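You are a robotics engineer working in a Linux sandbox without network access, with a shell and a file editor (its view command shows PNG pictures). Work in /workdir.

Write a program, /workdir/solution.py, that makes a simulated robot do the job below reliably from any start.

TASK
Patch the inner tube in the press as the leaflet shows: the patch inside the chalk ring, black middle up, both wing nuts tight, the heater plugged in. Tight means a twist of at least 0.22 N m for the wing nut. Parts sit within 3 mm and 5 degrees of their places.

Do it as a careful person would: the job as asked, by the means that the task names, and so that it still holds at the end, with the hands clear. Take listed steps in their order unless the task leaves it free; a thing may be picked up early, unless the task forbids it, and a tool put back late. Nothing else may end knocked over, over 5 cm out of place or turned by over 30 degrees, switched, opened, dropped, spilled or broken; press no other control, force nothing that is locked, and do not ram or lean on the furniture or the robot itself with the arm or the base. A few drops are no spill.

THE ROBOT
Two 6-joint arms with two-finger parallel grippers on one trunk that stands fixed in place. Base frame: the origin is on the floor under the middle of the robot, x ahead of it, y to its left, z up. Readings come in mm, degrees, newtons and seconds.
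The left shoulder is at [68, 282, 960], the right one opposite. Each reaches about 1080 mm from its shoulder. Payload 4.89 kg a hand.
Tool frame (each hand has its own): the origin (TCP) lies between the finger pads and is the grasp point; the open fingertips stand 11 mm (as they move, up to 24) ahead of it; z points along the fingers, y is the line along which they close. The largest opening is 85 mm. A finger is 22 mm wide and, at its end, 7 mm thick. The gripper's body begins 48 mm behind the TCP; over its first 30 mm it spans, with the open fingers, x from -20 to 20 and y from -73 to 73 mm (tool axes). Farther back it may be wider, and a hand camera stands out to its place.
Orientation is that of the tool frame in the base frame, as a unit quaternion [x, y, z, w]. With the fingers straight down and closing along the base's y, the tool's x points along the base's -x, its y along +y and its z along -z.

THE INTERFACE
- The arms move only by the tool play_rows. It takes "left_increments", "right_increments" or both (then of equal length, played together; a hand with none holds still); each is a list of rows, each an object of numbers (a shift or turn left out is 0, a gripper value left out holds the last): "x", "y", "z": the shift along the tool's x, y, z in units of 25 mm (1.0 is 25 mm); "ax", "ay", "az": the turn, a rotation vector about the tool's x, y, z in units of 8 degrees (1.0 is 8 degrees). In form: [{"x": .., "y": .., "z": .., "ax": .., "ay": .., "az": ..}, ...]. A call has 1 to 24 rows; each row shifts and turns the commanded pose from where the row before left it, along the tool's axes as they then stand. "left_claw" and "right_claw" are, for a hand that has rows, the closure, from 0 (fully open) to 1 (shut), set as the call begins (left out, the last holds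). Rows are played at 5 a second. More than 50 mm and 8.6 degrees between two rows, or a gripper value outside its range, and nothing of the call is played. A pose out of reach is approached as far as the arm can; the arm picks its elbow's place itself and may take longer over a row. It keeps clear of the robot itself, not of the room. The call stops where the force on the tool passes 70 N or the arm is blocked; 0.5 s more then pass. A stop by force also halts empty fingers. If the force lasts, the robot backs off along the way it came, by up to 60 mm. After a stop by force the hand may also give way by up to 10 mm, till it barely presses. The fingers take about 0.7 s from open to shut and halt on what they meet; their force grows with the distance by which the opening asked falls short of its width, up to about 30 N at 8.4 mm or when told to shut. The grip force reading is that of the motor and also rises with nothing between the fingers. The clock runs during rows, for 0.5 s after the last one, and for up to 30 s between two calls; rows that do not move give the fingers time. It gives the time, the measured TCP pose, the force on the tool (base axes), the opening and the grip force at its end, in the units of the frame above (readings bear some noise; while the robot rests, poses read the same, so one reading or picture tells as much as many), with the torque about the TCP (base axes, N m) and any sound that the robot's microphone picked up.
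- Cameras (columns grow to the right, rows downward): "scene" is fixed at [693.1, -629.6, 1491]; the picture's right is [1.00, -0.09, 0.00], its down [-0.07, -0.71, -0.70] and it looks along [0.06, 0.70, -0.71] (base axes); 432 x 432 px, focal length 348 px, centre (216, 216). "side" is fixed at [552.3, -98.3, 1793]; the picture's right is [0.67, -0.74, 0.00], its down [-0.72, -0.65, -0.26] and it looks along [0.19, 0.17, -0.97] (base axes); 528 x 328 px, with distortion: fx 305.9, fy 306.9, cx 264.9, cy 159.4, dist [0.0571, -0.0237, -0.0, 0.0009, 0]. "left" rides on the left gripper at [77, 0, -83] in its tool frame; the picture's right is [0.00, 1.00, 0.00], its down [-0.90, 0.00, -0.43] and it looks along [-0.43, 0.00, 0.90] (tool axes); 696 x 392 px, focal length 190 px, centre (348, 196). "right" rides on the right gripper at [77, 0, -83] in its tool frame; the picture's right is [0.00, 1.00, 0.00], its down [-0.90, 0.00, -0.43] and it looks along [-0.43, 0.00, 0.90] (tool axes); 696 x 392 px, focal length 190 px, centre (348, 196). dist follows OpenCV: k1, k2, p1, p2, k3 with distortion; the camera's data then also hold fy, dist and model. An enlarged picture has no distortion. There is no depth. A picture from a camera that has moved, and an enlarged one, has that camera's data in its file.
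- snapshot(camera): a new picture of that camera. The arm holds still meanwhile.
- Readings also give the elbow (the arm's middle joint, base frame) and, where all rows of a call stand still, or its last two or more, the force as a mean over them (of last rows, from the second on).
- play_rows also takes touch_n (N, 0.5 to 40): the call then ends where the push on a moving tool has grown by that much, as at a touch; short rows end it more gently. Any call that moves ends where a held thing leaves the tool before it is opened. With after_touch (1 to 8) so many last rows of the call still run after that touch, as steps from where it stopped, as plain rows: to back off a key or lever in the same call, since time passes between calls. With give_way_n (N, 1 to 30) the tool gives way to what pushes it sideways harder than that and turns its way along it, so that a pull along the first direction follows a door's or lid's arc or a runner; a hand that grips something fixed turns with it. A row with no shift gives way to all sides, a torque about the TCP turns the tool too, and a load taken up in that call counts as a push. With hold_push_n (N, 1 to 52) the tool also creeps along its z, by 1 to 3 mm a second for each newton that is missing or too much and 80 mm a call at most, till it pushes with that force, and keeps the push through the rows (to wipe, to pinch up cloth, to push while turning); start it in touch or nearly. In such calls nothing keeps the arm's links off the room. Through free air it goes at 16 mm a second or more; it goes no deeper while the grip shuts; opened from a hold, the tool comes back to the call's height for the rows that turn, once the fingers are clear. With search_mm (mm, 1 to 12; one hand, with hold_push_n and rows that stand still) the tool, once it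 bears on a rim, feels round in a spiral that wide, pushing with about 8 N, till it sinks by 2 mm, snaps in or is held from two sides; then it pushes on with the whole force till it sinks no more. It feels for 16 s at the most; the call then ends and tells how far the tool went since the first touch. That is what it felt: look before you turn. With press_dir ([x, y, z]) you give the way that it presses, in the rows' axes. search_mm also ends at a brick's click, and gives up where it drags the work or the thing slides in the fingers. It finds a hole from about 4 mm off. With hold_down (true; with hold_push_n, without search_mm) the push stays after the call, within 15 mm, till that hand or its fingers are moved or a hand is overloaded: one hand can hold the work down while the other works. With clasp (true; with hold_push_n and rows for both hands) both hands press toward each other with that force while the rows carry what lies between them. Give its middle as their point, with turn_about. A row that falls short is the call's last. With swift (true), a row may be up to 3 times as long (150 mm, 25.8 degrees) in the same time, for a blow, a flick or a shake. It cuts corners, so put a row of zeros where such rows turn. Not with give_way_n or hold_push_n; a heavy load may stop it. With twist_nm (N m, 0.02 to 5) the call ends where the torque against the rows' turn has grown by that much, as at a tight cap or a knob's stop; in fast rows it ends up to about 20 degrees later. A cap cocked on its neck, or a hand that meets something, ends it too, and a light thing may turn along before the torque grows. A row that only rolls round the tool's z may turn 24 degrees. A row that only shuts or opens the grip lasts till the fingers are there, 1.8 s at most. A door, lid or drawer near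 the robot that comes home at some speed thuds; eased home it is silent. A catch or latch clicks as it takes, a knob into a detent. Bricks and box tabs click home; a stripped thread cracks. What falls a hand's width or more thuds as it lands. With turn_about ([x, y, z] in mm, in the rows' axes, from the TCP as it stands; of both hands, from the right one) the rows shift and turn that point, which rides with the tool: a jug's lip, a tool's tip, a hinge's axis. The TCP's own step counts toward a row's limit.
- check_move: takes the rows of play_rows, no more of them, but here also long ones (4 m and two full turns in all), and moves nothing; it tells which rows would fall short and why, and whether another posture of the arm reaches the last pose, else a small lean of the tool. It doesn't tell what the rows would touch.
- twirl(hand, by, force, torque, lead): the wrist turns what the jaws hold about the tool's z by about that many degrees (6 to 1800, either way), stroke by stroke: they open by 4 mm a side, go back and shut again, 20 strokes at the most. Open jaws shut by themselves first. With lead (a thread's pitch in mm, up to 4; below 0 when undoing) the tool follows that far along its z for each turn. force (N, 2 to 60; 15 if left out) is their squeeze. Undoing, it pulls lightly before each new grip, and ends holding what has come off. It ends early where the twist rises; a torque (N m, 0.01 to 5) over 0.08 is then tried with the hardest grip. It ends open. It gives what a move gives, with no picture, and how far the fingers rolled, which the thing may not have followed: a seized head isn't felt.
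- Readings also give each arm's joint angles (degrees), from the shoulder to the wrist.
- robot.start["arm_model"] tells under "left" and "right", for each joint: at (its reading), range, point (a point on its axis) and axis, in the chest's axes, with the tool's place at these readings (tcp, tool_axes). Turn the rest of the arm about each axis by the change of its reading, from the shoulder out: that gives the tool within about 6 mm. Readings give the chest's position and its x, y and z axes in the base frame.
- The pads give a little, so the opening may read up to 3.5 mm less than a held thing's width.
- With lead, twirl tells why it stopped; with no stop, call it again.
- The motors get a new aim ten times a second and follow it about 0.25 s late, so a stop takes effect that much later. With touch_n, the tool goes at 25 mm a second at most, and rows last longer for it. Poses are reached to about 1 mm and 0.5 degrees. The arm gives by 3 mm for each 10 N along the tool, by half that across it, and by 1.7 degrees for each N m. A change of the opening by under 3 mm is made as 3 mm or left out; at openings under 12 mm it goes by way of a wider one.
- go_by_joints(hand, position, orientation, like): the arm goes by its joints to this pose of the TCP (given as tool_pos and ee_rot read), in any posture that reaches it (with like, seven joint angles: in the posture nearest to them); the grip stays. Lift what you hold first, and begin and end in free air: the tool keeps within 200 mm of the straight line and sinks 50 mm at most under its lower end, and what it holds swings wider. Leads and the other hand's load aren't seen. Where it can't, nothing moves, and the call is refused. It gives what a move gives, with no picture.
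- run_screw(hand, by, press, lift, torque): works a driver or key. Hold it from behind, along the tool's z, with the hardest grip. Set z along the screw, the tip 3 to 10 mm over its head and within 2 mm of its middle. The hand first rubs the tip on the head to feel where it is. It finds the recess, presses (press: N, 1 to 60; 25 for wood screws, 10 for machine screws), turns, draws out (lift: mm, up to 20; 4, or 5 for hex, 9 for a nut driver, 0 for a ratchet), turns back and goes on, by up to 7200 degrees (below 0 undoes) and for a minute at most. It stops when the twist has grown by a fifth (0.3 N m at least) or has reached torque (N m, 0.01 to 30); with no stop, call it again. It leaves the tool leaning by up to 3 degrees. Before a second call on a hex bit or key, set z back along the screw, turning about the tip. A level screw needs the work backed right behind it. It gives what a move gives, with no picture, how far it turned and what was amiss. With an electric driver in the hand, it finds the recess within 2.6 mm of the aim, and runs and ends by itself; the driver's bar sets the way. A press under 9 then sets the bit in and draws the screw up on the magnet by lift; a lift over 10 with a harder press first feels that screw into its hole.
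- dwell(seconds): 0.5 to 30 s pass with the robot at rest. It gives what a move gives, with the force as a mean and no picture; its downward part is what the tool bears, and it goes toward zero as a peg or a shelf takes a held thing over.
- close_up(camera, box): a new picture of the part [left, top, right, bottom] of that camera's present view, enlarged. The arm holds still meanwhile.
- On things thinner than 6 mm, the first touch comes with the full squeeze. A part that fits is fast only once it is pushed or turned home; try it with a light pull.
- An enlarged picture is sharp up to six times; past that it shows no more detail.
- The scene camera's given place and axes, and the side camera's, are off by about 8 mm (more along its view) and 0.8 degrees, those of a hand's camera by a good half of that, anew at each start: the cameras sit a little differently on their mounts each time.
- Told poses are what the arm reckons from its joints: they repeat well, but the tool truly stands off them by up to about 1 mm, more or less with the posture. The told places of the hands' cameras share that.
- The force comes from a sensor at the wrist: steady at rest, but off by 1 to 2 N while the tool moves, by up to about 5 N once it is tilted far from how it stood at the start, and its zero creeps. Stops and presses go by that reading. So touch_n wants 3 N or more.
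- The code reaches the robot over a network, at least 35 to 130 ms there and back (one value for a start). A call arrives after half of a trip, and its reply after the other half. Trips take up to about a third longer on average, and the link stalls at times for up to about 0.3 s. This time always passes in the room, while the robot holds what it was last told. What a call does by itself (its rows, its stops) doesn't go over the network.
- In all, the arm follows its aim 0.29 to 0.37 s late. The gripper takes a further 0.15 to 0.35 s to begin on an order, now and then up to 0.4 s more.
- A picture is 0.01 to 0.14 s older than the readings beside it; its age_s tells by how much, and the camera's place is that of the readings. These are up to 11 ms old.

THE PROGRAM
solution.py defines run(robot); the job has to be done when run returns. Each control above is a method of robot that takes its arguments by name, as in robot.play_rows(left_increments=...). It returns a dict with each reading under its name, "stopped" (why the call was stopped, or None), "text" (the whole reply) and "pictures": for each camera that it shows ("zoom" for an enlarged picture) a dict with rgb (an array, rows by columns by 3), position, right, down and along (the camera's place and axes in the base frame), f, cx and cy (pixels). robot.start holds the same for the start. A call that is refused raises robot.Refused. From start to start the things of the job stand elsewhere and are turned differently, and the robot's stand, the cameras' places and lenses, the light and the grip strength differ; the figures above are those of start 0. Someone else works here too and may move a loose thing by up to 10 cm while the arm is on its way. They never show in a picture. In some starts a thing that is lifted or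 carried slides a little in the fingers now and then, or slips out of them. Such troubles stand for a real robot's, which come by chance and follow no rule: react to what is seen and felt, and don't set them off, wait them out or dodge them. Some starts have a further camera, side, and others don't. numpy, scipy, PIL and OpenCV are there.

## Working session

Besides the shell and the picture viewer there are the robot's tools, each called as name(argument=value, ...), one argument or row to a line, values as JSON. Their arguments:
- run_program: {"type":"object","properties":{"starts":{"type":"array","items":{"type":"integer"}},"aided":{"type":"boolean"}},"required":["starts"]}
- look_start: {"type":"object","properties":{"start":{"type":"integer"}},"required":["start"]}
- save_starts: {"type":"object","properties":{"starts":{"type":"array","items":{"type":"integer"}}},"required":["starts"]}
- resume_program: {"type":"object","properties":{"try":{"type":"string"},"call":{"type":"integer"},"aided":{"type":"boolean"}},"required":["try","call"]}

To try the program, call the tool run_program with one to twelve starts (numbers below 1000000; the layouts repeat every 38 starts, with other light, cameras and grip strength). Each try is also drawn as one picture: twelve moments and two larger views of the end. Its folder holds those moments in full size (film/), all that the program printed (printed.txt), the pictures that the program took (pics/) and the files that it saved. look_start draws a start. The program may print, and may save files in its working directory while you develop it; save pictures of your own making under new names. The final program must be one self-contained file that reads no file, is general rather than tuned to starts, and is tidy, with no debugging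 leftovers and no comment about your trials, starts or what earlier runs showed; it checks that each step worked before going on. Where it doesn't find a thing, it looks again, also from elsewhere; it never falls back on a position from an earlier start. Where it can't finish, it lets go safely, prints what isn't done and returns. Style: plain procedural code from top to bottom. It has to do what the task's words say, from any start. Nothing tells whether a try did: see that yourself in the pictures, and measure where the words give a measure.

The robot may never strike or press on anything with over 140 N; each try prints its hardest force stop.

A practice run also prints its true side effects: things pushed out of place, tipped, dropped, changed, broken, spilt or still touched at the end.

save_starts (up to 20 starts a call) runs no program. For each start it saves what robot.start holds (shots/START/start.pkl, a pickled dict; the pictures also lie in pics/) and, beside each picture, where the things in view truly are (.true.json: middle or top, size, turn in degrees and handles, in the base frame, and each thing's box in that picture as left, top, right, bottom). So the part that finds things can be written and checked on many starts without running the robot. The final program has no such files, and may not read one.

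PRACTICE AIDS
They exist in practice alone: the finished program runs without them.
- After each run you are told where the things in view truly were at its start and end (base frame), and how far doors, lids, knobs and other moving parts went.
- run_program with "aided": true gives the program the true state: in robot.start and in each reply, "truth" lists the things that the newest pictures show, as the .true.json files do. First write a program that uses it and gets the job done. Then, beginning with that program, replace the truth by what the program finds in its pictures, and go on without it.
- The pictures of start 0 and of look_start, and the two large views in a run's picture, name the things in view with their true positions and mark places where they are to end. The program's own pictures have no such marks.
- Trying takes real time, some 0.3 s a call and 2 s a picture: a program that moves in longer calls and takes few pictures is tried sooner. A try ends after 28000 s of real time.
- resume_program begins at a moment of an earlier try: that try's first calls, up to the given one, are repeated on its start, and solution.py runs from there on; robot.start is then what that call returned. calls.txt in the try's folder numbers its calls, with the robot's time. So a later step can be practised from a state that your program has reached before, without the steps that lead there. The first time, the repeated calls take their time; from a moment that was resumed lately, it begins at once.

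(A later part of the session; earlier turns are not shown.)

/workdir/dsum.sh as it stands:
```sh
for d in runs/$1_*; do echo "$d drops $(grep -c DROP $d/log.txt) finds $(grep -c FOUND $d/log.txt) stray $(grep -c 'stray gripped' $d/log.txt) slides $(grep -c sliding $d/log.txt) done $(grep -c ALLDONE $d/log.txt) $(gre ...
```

```bash
cd /workdir && bash dsum.sh 114; grep -v "likely\|yield\|hover\|reached" runs/114_start20/log.txt | sed -n '/STEP block/,$p' | cut -c1-170 | head -50; echo; grep -n -B8 -A3 "force" runs/114_start96/log.txt | grep -v likely | cut -c1-220 | head -30
```

```text
runs/114_start191 drops 7 finds 24 stray 0 slides 1 done 1 
runs/114_start192 drops 7 finds 29 stray 0 slides 2 done 1 
runs/114_start193 drops 7 finds 9 stray 0 slides 0 done 1 
runs/114_start194 drops 7 finds 20 stray 0 slides 2 done 1 
runs/114_start195 drops 4 finds 18 stray 0 slides 0 done 0 <run_path>.Trouble: the nut was not found
runs/114_start20 drops 0 finds 0 stray 8 slides 0 done 0 <run_path>.Trouble: the bar does not sit in its place
runs/114_start58 drops 7 finds 11 stray 0 slides 0 done 1 
runs/114_start96 drops 7 finds 25 stray 0 slides 3 done 1 
116 #78 STEP block
122 #80 inspect right ((0.86 block [661.9 243.2 740.5] 143.89) (0.22 block [740.7 170.4 740.5] 130.50))
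122 #80 grasp block ((0.61 180 0 68.00 0) (0.71 0 0 68.00 0) (0.97 180 0 61.00 0))
135 #88 gripped block 54.00 [28.3] [-1.26 0.10 -0.10] [0.60 0.90 0.80]
136 #89 stopped stopped in row 5 (right hand): the held thing left the tool; the commanded pose is now the [668.8 210.9 821.7] [-0.10 1.00 0.60]
140 #91 stopped touch [660.4 243.5 808.1] [-0.10 0.20 1.00]
148 #95 inspect right ((0.86 block [662.3 243.9 740.5] 144.11) (0.21 block [741.5 171.5 740.5] 130.87))
148 #95 grasp block ((0.61 180 0 68.00 0) (0.71 0 0 68.00 0) (0.96 180 0 61.00 0))
158 #100 gripped block 54.00 [29.4] [-0.01 0.26 -1.10] [-0.20 -1.10 2.00]
164 #103 held block 0.79 54.00 [0.16 -0.13 -0.70] [-0.04 0.03 0.11]
168 #108   truth block [-2.44 1.54 -0.05] yaw -90.00 tilt 0
174 #110 stopped touch [741.3 -65.3 816.9] [0.00 0.70 -1.20]
174 #110 lowered block [0.19 0.03 -0.41] -5.58 [0.00 0.70 -1.20]
177 #113 placed block (0.77 0.77) [-0.05 0.60 -0.00]
177 #114   stack  patch(0,0,1) t0 plate(1,0,7) t0 block(0,0,33) t0
177 #114 STEP bar
186 #116 inspect right ((0.77 bar [605.9 -115.4 740.5] 62.44) (0.45 fallen bar [611.5 -113.8 740.5] 62.50))
186 #116 grasp bar ((0.65 0 0 52.00 0) (1.01 0 0 45.00 0) (1.60 180 0 52.00 0))
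201 #124 gripped bar 37.90 [29.3] [-0.29 0.58 0.49] [-1.10 -0.40 3.8]
206 #127 held bar 0.90 37.90 [0.02 0.15 -2.50] [0.15 0.24 0.20]
210 #132   truth bar [-1.44 0.54 -0.55] yaw -90.00 tilt 0
214 #134 stopped touch [741.5 -65.5 852.1] [-0.30 0.60 -0.60]
244 #158 lowered bar [-0.08 -0.00 7.1] -3.58 [0.20 0.30 -0.90]
245 #160 held bar 0.30 22.00 [0.00 0.00 0.00] [0.00 0.00 0.00]
251 #162 stopped touch [606.1 -115.2 801.1] [-0.40 0.30 -3.9]
260 #168 placed bar (0.00 0.13) [-92.2 20.2 0.00]
260 #169   stack  patch(1,0,1) t0 plate(2,0,7) t0
268 #171 inspect right ((0.55 stray bar [606.7 -116.2 767.5] 61.18) (0.39 fallen bar [623.1 -113.7 740.5] 60.65))
268 #171 grasp bar ((0.51 0 0 52.00 0) (0.81 180 0 52.00 0) (0.86 0 0 45.00 0))
285 #173 stopped touch [606.9 -116.6 786.6] [0.50 0.70 1.90]
287 #174 stray gripped bar 61.17 0 [0.06 -0.35 -3.2] 37.90
297 #177 stopped touch [585.6 -270.8 789.4] [0.00 0.30 -2.90]
308 #181 inspect right ((0.75 bar [585.9 -270.7 740.5] 58.38) (0.42 fallen bar [587.6 -274.3 740.5] 58.41))
308 #181 grasp bar ((0.55 0 0 52.00 0) (0.77 180 0 52.00 0) (0.90 0 0 45.00 0))
322 #189 gripped bar 37.90 [28.3] [-0.05 -0.01 -0.41] [-3.3 -0.10 8.0]
328 #192 held bar 0.92 37.90 [-0.08 0.21 -0.27] [0.31 0.60 0.14]
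332 #197   truth bar [-1.44 0.54 -0.55] yaw -90.00 tilt 0
336 #199 lowered bar [-0.53 -0.01 -2.76] -1.66 [0.30 0.20 -2.50]
339 #202 placed bar (0.31 0.31) [-1.49 -2.89 0.00]
339 #203   stack  patch(1,0,1) t0 plate(2,0,7) t0 bar(0,0,16) t0
359 #207 inspect right ((0.77 stray bar [741.8 -65.2 792.3] -0.47) (0.04 bar [744.2 -68.2 740.5] 0.00))
359 #207 grasp bar ((8.42 0 0 52.00 58) (8.91 180 0 52.00 58) (10.59 0 15 52.00 58))
377 #211 stray gripped bar -0.47 0 [0.34 0.47 -8.6] 37.90
390 #214 stopped touch [645.1 -270.7 763.2] [0.20 0.30 -1.40]
399 #218 inspect right ((0.68 bar [587.1 -270.5 740.5] 0.32) (0.46 fallen bar [587.1 -255.9 740.5] -0.03))
399 #218 grasp bar ((0.43 0 0 52.00 0) (0.78 0 0 45.00 0) (2.57 0 -15 52.00 0))
411 #225 gripped bar 37.90 [28.9] [-0.03 0.30 -0.11] [-0.60 0.40 0.90]
412 #226 stopped stopped in row 5 (right hand): the held thing left the tool; the commanded pose is now the [599.9 -252.8 820.8] [-0.50 0.00 0.60]
418 #230 placed bar (0.00 0.00) [0.00 0.00 0.00]
418 #231   stack  patch(1,0,1) t0 plate(2,0,7) t0

142-457 #241 reached [1.31 -0.14 59.1] [0.00 0.00 -0.00] [-4.5 0.20 1.20]
143-457 #241 gripped fallen nut 54.20 [0.10] [1.31 -0.14 59.1] [-4.5 0.20 1.20]
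145-470 #246 inspect right ((0.58 fallen nut [867.5 -264.8 740.3] 4.98) (0.42 fallen nut [876.4 -253.6 740.3] -64.74))
146-470 #246 FOUND fallen nut [127.4 -200.3 -39.7]
147-470 #248   where nut (((-166 -254 -30) 0) ((128 -198 -32) 90))
148-470 #248 grasp fallen nut ((2.48 190 15 53.78 0) (2.98 190 15 46.78 0) (4.62 190 0 53.78 0))
149-480 #251 hover fallen nut 0.44 [867.0 -263.4 740.3] [-0.49 1.33 -0.00] -6.62
150:484 #255 stopped stopped in row 1 (right hand): the force on the tool passed its limit at 78 N (the reading [875.2 -260.1 814.8] [-6.3 0.40 -5.0]
151-484 #256 stopped touch [874.6 -259.3 817.3] [-2.10 0.90 -0.10]
152-487 #258 stopped touch [875.4 -259.0 814.8] [-2.90 0.20 -0.70]
153-487 #258 reached [-1.02 3.0 48.5] [0.00 0.00 -0.00] [-2.90 0.20 -0.70]
```

```bash
cd /workdir && ls && wc -l p*.py && cat p5_job.py
```

```text
__pycache__
_e.py
_exp.py
ba0.py
base.py
build.sh
chk.py
dev.py
dsum.sh
e1.py
e10.py
e11.py
e2.py
e3.py
e4.py
e5.py
e6.py
e7.py
e8.py
e9.py
ed.py
exp.py
final_v10.py
final_v7.py
final_v8.py
final_v9.py
lg.sh
lint.py
m1.png
m2.png
m3.png
m_197.png
m_faces.png
m_orange.png
m_plate_faces.png
mkexp.sh
mkmulti.py
montage.py
old
p1_core.py
p2_press.py
p3_parts.py
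p4_fetch.py
p5_job.py
pics
runs
rv.py
shots
solution.py
start0
state_155.pkl
state_197.pkl
state_214.pkl
state_224.pkl
t_214.py
t_all.py
t_bias.py
t_bias2.py
t_cal.py
t_cal2.py
t_cal3.py
t_corner.py
t_corner2.py
t_dim.py
t_fb.py
t_fit.py
t_fit2.py
t_grasp.py
t_held.py
t_hid.py
t_hid2.py
t_hid3.py
t_lay.py
t_lvl.py
t_lvl2.py
t_map.py
t_orange.py
t_patch.py
t_plate.py
t_plate2.py
t_rad.py
t_raised.py
t_replay.py
t_state.py
t_sv.py
t_sv2.py
t_tube.py
tools.py
x_corner.py
x_drop.py
x_drop2.py
x_drop3.py
x_drop4.py
x_drop5.py
x_drop6.py
x_drop7.py
x_flip.py
x_h.py
x_n.py
x_w.py
  276 p1_core.py
  172 p2_press.py
  185 p3_parts.py
  586 p4_fetch.py
  428 p5_job.py
 1647 total


# ---------------------------------------------------------------- the stack

NUDGES = [np.zeros(3)] + list(ring_points(1.3, 4)) + list(ring_points(2.4, 6, 30, 390))
# heights over its seat between which a part is pushed down the studs, and below which it counts as seated
PUSHING = {"block": (1.0, 38.0), "bar": (1.0, 20.5), "nut": (-2.5, 5.0)}
SEATED = {"patch": 2.5, "plate": 10.0, "block": 2.5, "bar": 2.5, "nut": 1.0}


def circle(hand):
    """Circle under the present push, so that a nut that is caught on the stud's chamfer drops onto the thread."""
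    steps = np.diff([np.zeros(3), *ring_points(1.3, 12), np.zeros(3)], axis=0)
    play(hand, [row(tool(hand)[1].T @ step) for step in steps] + [row()] * 2)


def sink(hand, kind, place, axes):
    """Lower the tool to place; on the studs, push gently and yield sideways to what rubs. Returns the height left."""
    low, high = PUSHING.get(kind, (0.0, 0.0))
    play(hand, [row()] * 2)
    free = reading(hand, "wrist_force")
    move(hand, place - UP * 4, axes, step=2.5, touch_n=4.0)
    for _ in range(12):
        gap = tool(hand)[0][2] - place[2]
        if not low < gap < high:
            break
        shift(hand, vec(*np.clip((reading(hand, "wrist_force") - free)[:2] / 8, -0.7, 0.7), -1.2), rest=2)
        note("yield", gap, reading(hand, "wrist_force") - free)
        if reading(hand, "wrist_force")[2] - free[2] > 7:
            if kind == "nut":
                circle(hand)
                note("circled", tool(hand)[0][2] - place[2], reading(hand, "wrist_force") - free)
            if reading(hand, "wrist_force")[2] - free[2] > 4:
                break
        if gap > 5:
            shift(hand, UP * -(gap + 1), step=2.0, touch_n=4.0)
    return tool(hand)[0][2] - place[2]


def lower(hand, kind, held, seat, clear):
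    """Lower the held part from clear above its seat, feeling round if it catches; else put it back on the table."""
    for nudge in NUDGES:
        if kind != "plate":
            held = held_pose(hand, kind, held)
        place, axes = tool_for(held, seat + nudge, press_frame(hand))
        level = axes
        if spare_reach(hand, place + UP * clear, axes) < 1:
            axes = leaning_out(hand, place + UP * clear, yaw_and_lean(axes)[0])
            place, axes = tool_for(held, seat + nudge, axes @ held[1])
        if not holds(hand, kind) or axes[:, 2] @ level[:, 2] < np.cos(np.radians(5)) or axes[2, 2] > -0.85:
            break
        settle(hand, place + UP * clear, axes)
        note_truth(kind, seat + nudge + UP * clear)
        gap = sink(hand, kind, place, axes)
        corner = place[2] + axes[2, 2] * finger_reach(width(hand)) - 11 * abs(axes[2, 0])
        note("lowered", kind, tool(hand)[0] - place, seat[2] - corner, reading(hand, "wrist_force"))
        if holds(hand, kind) and gap < SEATED[kind] + max(seat[2] - corner, 0):
            return True
        shift(hand, UP * (clear - gap + 2), rest=1)
    if not empty(hand, kind):
        put_back(hand, held)
    return False


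def lying_on_press(hand, kind, seat):
    """Let go, and see where the part lies at its seat's level on the press: (place, yaw), or None."""
    size, straight = np.abs(OUTLINES[kind][:, :2]).max(), state["press"][hand][1]
    at, axes = grasp_pose(kind, seat, straight, pitch_needed(hand, kind))
    grip(hand, GRIPS[kind][0] + 14)
    shift(hand, UP * 35, rest=2)
    if np.linalg.norm((tool(hand)[0] - at)[:2]) > 20:
        travel(hand, *drawn_in(hand, at + UP * 60, axes), opening=85.0, rest=2)
    view = look(hand, seat + ring_points(size + 45, 8))
    starts = [(seat, straight)] + [found[1:] for found in candidates(kind, view, seat, size + 45, 1.0, 1)]
    fits = [fit(kind, view, place, turn(UP * yaw), ON_TABLE) for place, yaw in starts]
    quality, place, frame = fits[0] if fits[0][0] > fits[1][0] - 0.1 else fits[1]
    note("placed", kind, [f[0] for f in fits], place - seat)
    note_stack()
    return (place, wrap(bearing(frame[:, 0]), 180)) if quality > 0.45 else None


def black_middle_up(hand, place):
    view = look(hand, place + ring_points(40.0, 8))
    return sample(paint("patch", view["rgb"]), project(view, (place + UP * 3 + ring_points(7.0))[None])).mean() < 0.3


def turn_over(hand, held):
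    """Tip the held patch in the fingers against the near stud, then swing it over onto the table."""
    at, axes = grasp_pose("patch", on_press(hand, 18.0 - STUD_SPAN, 0.0, STUD_TOP + 6), state["press"][hand][1], 0.0)
    here, now = tool(hand)
    follow(hand, [drawn_in(hand, here + UP * 55, now), (at, axes)], step=15.0)
    settle(hand, at, axes)
    shift(hand, UP * -23, step=3.0, touch_n=10.0)
    note_where("patch")
    return swing_over(hand, held)


def stack(kind):
    """Put the patch, the plate, the block or the bar on its seat in the press, and set it right if it lies off."""
    on_studs = kind in PUSHING
    clear = PUSHING[kind][1] + 6.5 if on_studs else 16.0
    opening, near, lying, upside_down = GRIPS[kind][0] + 14, [], None, False
    for attempt in range(10):
        if lying is None:
            hand, held = fetch(kind, "right", UP * (SEATS[kind] + clear), near)
        else:
            held = take(hand, kind, *lying, 0, pitch_needed(hand, kind), opening, on_table=False)
            shift(hand, UP * clear, rest=1)
            if held is not None and upside_down:
                near, lying = [turn_over(hand, held)], None
                continue
        seat = on_press(hand, z=SEATS[kind])
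        if held is not None:
            lower(hand, kind, held, seat, clear)
        near, lying = [below(hand)], lying_on_press(hand, kind, seat)
        if lying is not None:
            upside_down = kind == "patch" and not black_middle_up(hand, lying[0])
            tolerance = 2.5 if on_studs else min(1.5 + 0.25 * attempt, 2.2)
            if np.linalg.norm(lying[0] - seat) < tolerance and not upside_down:
                return
    raise Trouble(f"the {kind} does not sit in its place")


# ---------------------------------------------------------------- the wing nuts

THREAD_PITCH = 1.25
NUT_START = STUD_TOP - 3.6
LOOSE_TURN = 2100.0  # degrees that bring a nut from the start of its thread to just above the bar
BEARING = 0.09
TIGHT = 0.3
AROUND_WINGS = 50.0


def roll(hand, degrees, opening, sink=0.0, rest=0, **options):
    """Set the fingers, then roll the wrist clockwise as seen from above."""
    count = int(max(1, np.ceil(abs(degrees) / 23)))
    rows = [row()] + [row((0, 0, sink / count), (0, 0, degrees / count))] * count + [row()] * rest
    return play(hand, rows, opening, **options)["stopped"]


def nut_pose(nut, yaw):
    hand = nut["hand"]
    hub = on_press(hand, nut["end"] * STUD_SPAN, 0.0, nut["height"] + 6.5)
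    ahead = finger_reach(GRIPS["nut"][0]) + GRIPS["nut"][2] - 6.5
    axes = leaning_out(hand, hub + UP * ahead, yaw)
    return hub - axes[:, 2] * ahead, axes


def stroke_start(nut):
    """The tool's pose with the pads beside the wings and half a turn of the wrist in hand."""
    plane = arm_plane(nut["hand"], *nut_pose(nut, 0.0))[0]
    return nut_pose(nut, plane + np.clip(90 + wrap(nut["wings"] - plane - 90, 180), 10, 170))


def wind_back(nut):
    hand = nut["hand"]
    place, axes = stroke_start(nut)
    if np.linalg.norm(tool(hand)[0] - place) > 10:
        park(other(hand))
        travel(hand, *drawn_in(hand, place + UP * 25, axes), opening=AROUND_WINGS)
        move(hand, place, axes, step=4.0, touch_n=5.0)
    else:
        roll(hand, wrist_roll(hand, *tool(hand)) - wrist_roll(hand, place, axes), AROUND_WINGS)
    if np.linalg.norm(tool(hand)[0] - place) > 0.7:
        settle(hand, place, axes)


def count_turn(nut, degrees):
    nut["wings"] = yaw_and_lean(tool(nut["hand"])[1])[0]
    nut["turned"] += degrees
    nut["height"] = max(NUT_START - THREAD_PITCH * nut["turned"] / 360, BAR_TOP + 0.5)


def check_hold(nut):
    if not holds(nut["hand"], "nut"):
        raise Trouble("a wing nut came off its stud")


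def stroke(nut, degrees=180.0):
    """Turn the nut by its hub, half a turn at the most; True if the twist rose on the way."""
    hand = nut["hand"]
    wind_back(nut)
    before = wrist_roll(hand, *tool(hand))
    stopped = roll(hand, degrees, 0.0, THREAD_PITCH * degrees / 360, twist_nm=0.15)
    note("stroke", nut["end"], nut["turned"], width(hand), reading(hand, "wrist_force"), reading(hand, "wrist_torque"), bool(stopped))
    count_turn(nut, before - wrist_roll(hand, *tool(hand)))
    return bool(stopped)


def leave(nut):
    hand = nut["hand"]
    grip(hand, AROUND_WINGS)
    move(hand, *drawn_in(hand, tool(hand)[0] + UP * 30, tool(hand)[1]))


def takes_thread(nut):
    """Turn a nut that sits on the end of its stud till its thread holds against a light pull."""
    hand = nut["hand"]
    for _ in range(8):
        nut.update(height=NUT_START, turned=0.0)
        stroke(nut)
        if not holds(hand, "nut"):
            break
        before = tool(hand)[0][2]
        shift(hand, UP * 3, step=1.0, rest=2)
        rise = tool(hand)[0][2] - before
        note("pull", rise, reading(hand, "wrist_force"))
        shift(hand, UP * -3, step=1.0, rest=1)
        if rise < 1.7:
            return True
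    leave(nut)
    return False


def start_nut(end):
    """Put a wing nut on the near (-1) or far (1) stud and start it on its thread."""
    stud, near = vec(end * STUD_SPAN, 0.0, NUT_START), []
    wanted = max(HANDS, key=lambda h: min(spare_reach(h, on_press(h, *stud) + UP * 27, FINGERS_DOWN), -3))
    for _ in range(5):
        hand, held = fetch("nut", wanted, stud + UP * 8, near)
        seat = on_press(hand, *stud)
        seated = held is not None and lower(hand, "nut", held, seat, 8.0)
        near = [below(hand)]
        lying = (seat, state["press"][hand][1]) if seated else lying_on_press(hand, "nut", seat)
        if lying is not None and np.linalg.norm(lying[0] - seat) < 3:
            nut = dict(hand=hand, end=end, wings=lying[1])
            if takes_thread(nut):
                state["nuts"].append(nut)
                return nut
    raise Trouble("a wing nut does not go onto its stud")


def run_down(nut):
    """Turn the nut down till it is just above the bar, or bears on it."""
    stops = 0
    while nut["turned"] < LOOSE_TURN - 10 and stops < 3:
        stops = stops + 1 if stroke(nut, min(LOOSE_TURN - nut["turned"], 180.0)) else 0
        check_hold(nut)


def tighten(nut, degrees):
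    """Turn the nut in small steps by so many degrees, and on while it bears; True if the wrist measures it tight."""
    hand = nut["hand"]
    wind_back(nut)
    play(hand, [row()] * 3)
    slack, twist, turned = reading(hand, "wrist_torque")[2], 0.0, 0.0
    grip(hand, 0.0)
    while twist < TIGHT and turned < 160 and (turned < degrees or twist > BEARING):
        step = 5.0 if twist < BEARING else 3.0 if twist < 0.2 else 1.5
        play(hand, [row(rotvec=(0, 0, step))] + [row()] * 2)
        if reading(hand, "wrist_torque")[2] - slack > TIGHT:
            note_trace("!%d" % round((reading(hand, "wrist_torque")[2] - slack) * 100))
            play(hand, [row()] * 4)
        twist, turned = reading(hand, "wrist_torque")[2] - slack, turned + step
        note_trace(round(twist * 100))
    note("tighten", nut["end"], nut["turned"], turned, slack, width(hand), reading(hand, "wrist_force"), state.pop("trace"))
    count_turn(nut, turned)
    check_hold(nut)
    nut["wings"] += WING_PLAY / 2 * (twist > 0.2)
    return twist >= TIGHT


def fasten():
    """Bring both nuts down, then tighten them by turns, so that the stack stays level."""
    for end in (1, -1):
        nut = start_nut(end)
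        run_down(nut)
        leave(nut)
        note_stack()
    mate, tight = state["nuts"][0], 0
    for _ in range(40):
        tight = tight + 1 if tighten(nut, max(mate["turned"] + 20 - nut["turned"], 15)) else 0
        leave(nut)
        if tight == 3:
            note_stack()
            return
        nut, mate = mate, nut
    raise Trouble("the wing nuts do not get tight")


# ---------------------------------------------------------------- the plug

PIN_TIP = vec(26.0, 0.0, 9.0)
PIN_DEPTH = 12.0
PIN_DOWN = np.array([[0.0, 0.0, -1.0], [0.0, -1.0, 0.0], [-1.0, 0.0, 0.0]]).T


def pin_tip(hand, held):
    place, axes = tool(hand)
    return place + axes @ (held[0] + held[1] @ PIN_TIP)


def watch_from_side(hand, point):
    """Put the hand's camera level with a point over the press, looking across the studs' line."""
    axes = attitude(0.0, (0.0, -35.0 * SIDE[hand]))
    eye = point + vec(-10.0, 190.0 * SIDE[hand], 20.0)
    travel(hand, *drawn_in(hand, eye - axes @ state["camera"][hand]["place"], axes), opening=0.0, rest=2)


def plug_from_side(hand, place, frame):
    """The plug's pose as the other hand's camera shows it beside the finger; it may have tipped a long way."""
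    (at, axes), offset = tool(hand), on_press(hand) - on_press(other(hand))
    middle = place + frame[:, 2] * 9 - offset
    view = look(other(hand), middle + box_corners((-25, 25), (0,), (-35, 25)))
    if holds(hand, "plug"):
        view = hiding(view, [at - offset + box_corners((-13, 13), (-9, 9), (-40, 26.5)) @ axes.T])
    quarter = turn((90.0 * SIDE[hand] * np.sign(frame[1, 1]), 0.0, 0.0))
    found = []
    for pitch in (0, -15, 15, -30, 30):
        side = frame @ turn((0, pitch, 0)) @ quarter
        found.append(fit("plug", view, middle - side[:, 2] * 9, side, vec(6, 6, 0.3, 0.3, 0.3, 12)))
    quality, origin, side = max(found, key=lambda f: f[0])
    fitted = side @ quarter.T
    note("side", [f[0] for f in found], origin + side[:, 2] * 9 - middle, Rot.from_matrix(frame.T @ fitted).as_rotvec(degrees=True))
    return quality, origin + side[:, 2] * 9 + offset - fitted[:, 2] * 9, fitted


def aim_pin(hand, held, point):
    """Hold the pin upright 4 mm over a point; returns the plug's pose in the tool frame."""
    for _ in range(3):
        at, axes = tool(hand)
        quality, place, frame = plug_from_side(hand, at + axes @ held[0], axes @ held[1])
        if quality > 0.42:
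            slid = axes.T @ (place - at) - held[0]
            held = held[0] + slid * [1, 0, 1], axes.T @ frame
        at, axes = tool_for(held, point + UP * 4 - PIN_DOWN @ PIN_TIP, PIN_DOWN)
        swing = Rot.from_matrix(axes.T @ tool(hand)[1]).magnitude()
        settle(hand, at + UP * 6 * (swing > 0.06), axes)
        if swing < 0.06:
            break
    note_truth("plug", point + UP * 4)
    return held


def push_home(hand, held, rim, free):
    """Push the pin down, yielding sideways, till it snaps home or goes no further; True if it is in the hole."""
    for _ in range(50):
        force, depth = reading(hand, "wrist_force") - free, rim - pin_tip(hand, held)[2]
        state["snapped"] = "snap" in state["readings"]["text"]
        note("push", depth, force)
        if state["snapped"] or force[2] > (9 if depth < 2.0 else 50) or depth > PIN_DEPTH + 4:
            break
        shift(hand, vec(*np.clip(force[:2] / 8, -0.7, 0.7), -1.2), rest=2)
    shift(hand, UP * max(force[2], 0.0) / 2.5, step=3.0, rest=2)
    note("relaxed", rim - pin_tip(hand, held)[2], reading(hand, "wrist_force") - free)
    return depth > 2.0


def insert(hand, held):
    """Find the socket's top and then its hole by touch, and push the plug in; True if it went in."""
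    socket, rim = on_press(hand, z=SOCKET_TOP), None
    for aside in [(0, 7.5), (0, 0), (-2.5, 0), (2.5, 0), (0, -2), (0, 2), (-5, 0), (5, 0)]:
        held = aim_pin(hand, held, socket + vec(*aside, 0))
        if not holds(hand, "plug"):
            return False
        play(hand, [row()] * 3)
        free = reading(hand, "wrist_force")
        shift(hand, UP * -9, step=1.0, rest=2, touch_n=3.0)
        note("touched", aside, pin_tip(hand, held) - socket)
        if rim is None:
            rim = float(np.clip(pin_tip(hand, held)[2], socket[2] - 2, socket[2] + 2))
        elif push_home(hand, held, rim, free):
            return True
        shift(hand, UP * 6, rest=1)
    return False


def seat_plug(hand, held):
    """Let go of the plug in its socket and see that it is home; if it stands proud, grip it anew and push again."""
    home = on_press(hand, z=SOCKET_TOP - PIN_DEPTH) - PIN_DOWN @ PIN_TIP
    for _ in range(4):
        grip(hand, 45.0)
        shift(hand, tool(hand)[1][:, 2] * -70, rest=2)
        quality, place, _ = plug_from_side(hand, home + UP * 3 * (not state["snapped"]), PIN_DOWN)
        note_stack()
        if quality < 0.35:
            return state["snapped"]
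        if place[2] < home[2] + (3.0 if state["snapped"] else 1.5):
            return True
        move(hand, *tool_for(held, vec(*home[:2], place[2]), PIN_DOWN), step=8.0, rest=3)
        free = reading(hand, "wrist_force")
        grip(hand, 0.0)
        push_home(hand, held, on_press(hand, z=SOCKET_TOP)[2], free)
    return False


def plug_in():
    for _ in range(5):
        hand, held = fetch("plug", "right", UP * (SOCKET_TOP + 12) - PIN_DOWN @ PIN_TIP, [], PIN_DOWN)
        if held is not None:
            watch_from_side(other(hand), on_press(hand, z=SOCKET_TOP + 25))
            if insert(hand, held) and seat_plug(hand, held):
                return
        if holds(hand, "plug"):
            put_back(hand, held)
        survey()
    raise Trouble("the plug does not go home")


# ---------------------------------------------------------------- the job

def let_go():
    """Set down whatever a hand still holds, and take both hands away."""
    for hand in HANDS:
        if reading(hand, "gripper_force") > 2 and width(hand) > 3:
            shift(hand, UP * (table_height(hand) - tool(hand)[0][2]), step=8.0, touch_n=4.0)
            grip(hand, width(hand) + 16)
        park(hand)


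def run(robot):
    begin(robot)
    steps = ("patch", "plate", "block", "bar", "wing nuts", "plug")
    try:
        find_press()
        for step in steps:
            note("STEP", step)
            if step in SEATS:
                stack(step)
            elif step == "plug":
                plug_in()
            else:
                fasten()
            state["done"].append(step)
    except Exception as trouble:
        note_crash()
        print(f"Stopped because {trouble}. Not done:", ", ".join(steps[len(state["done"]):]))
    let_go()
```

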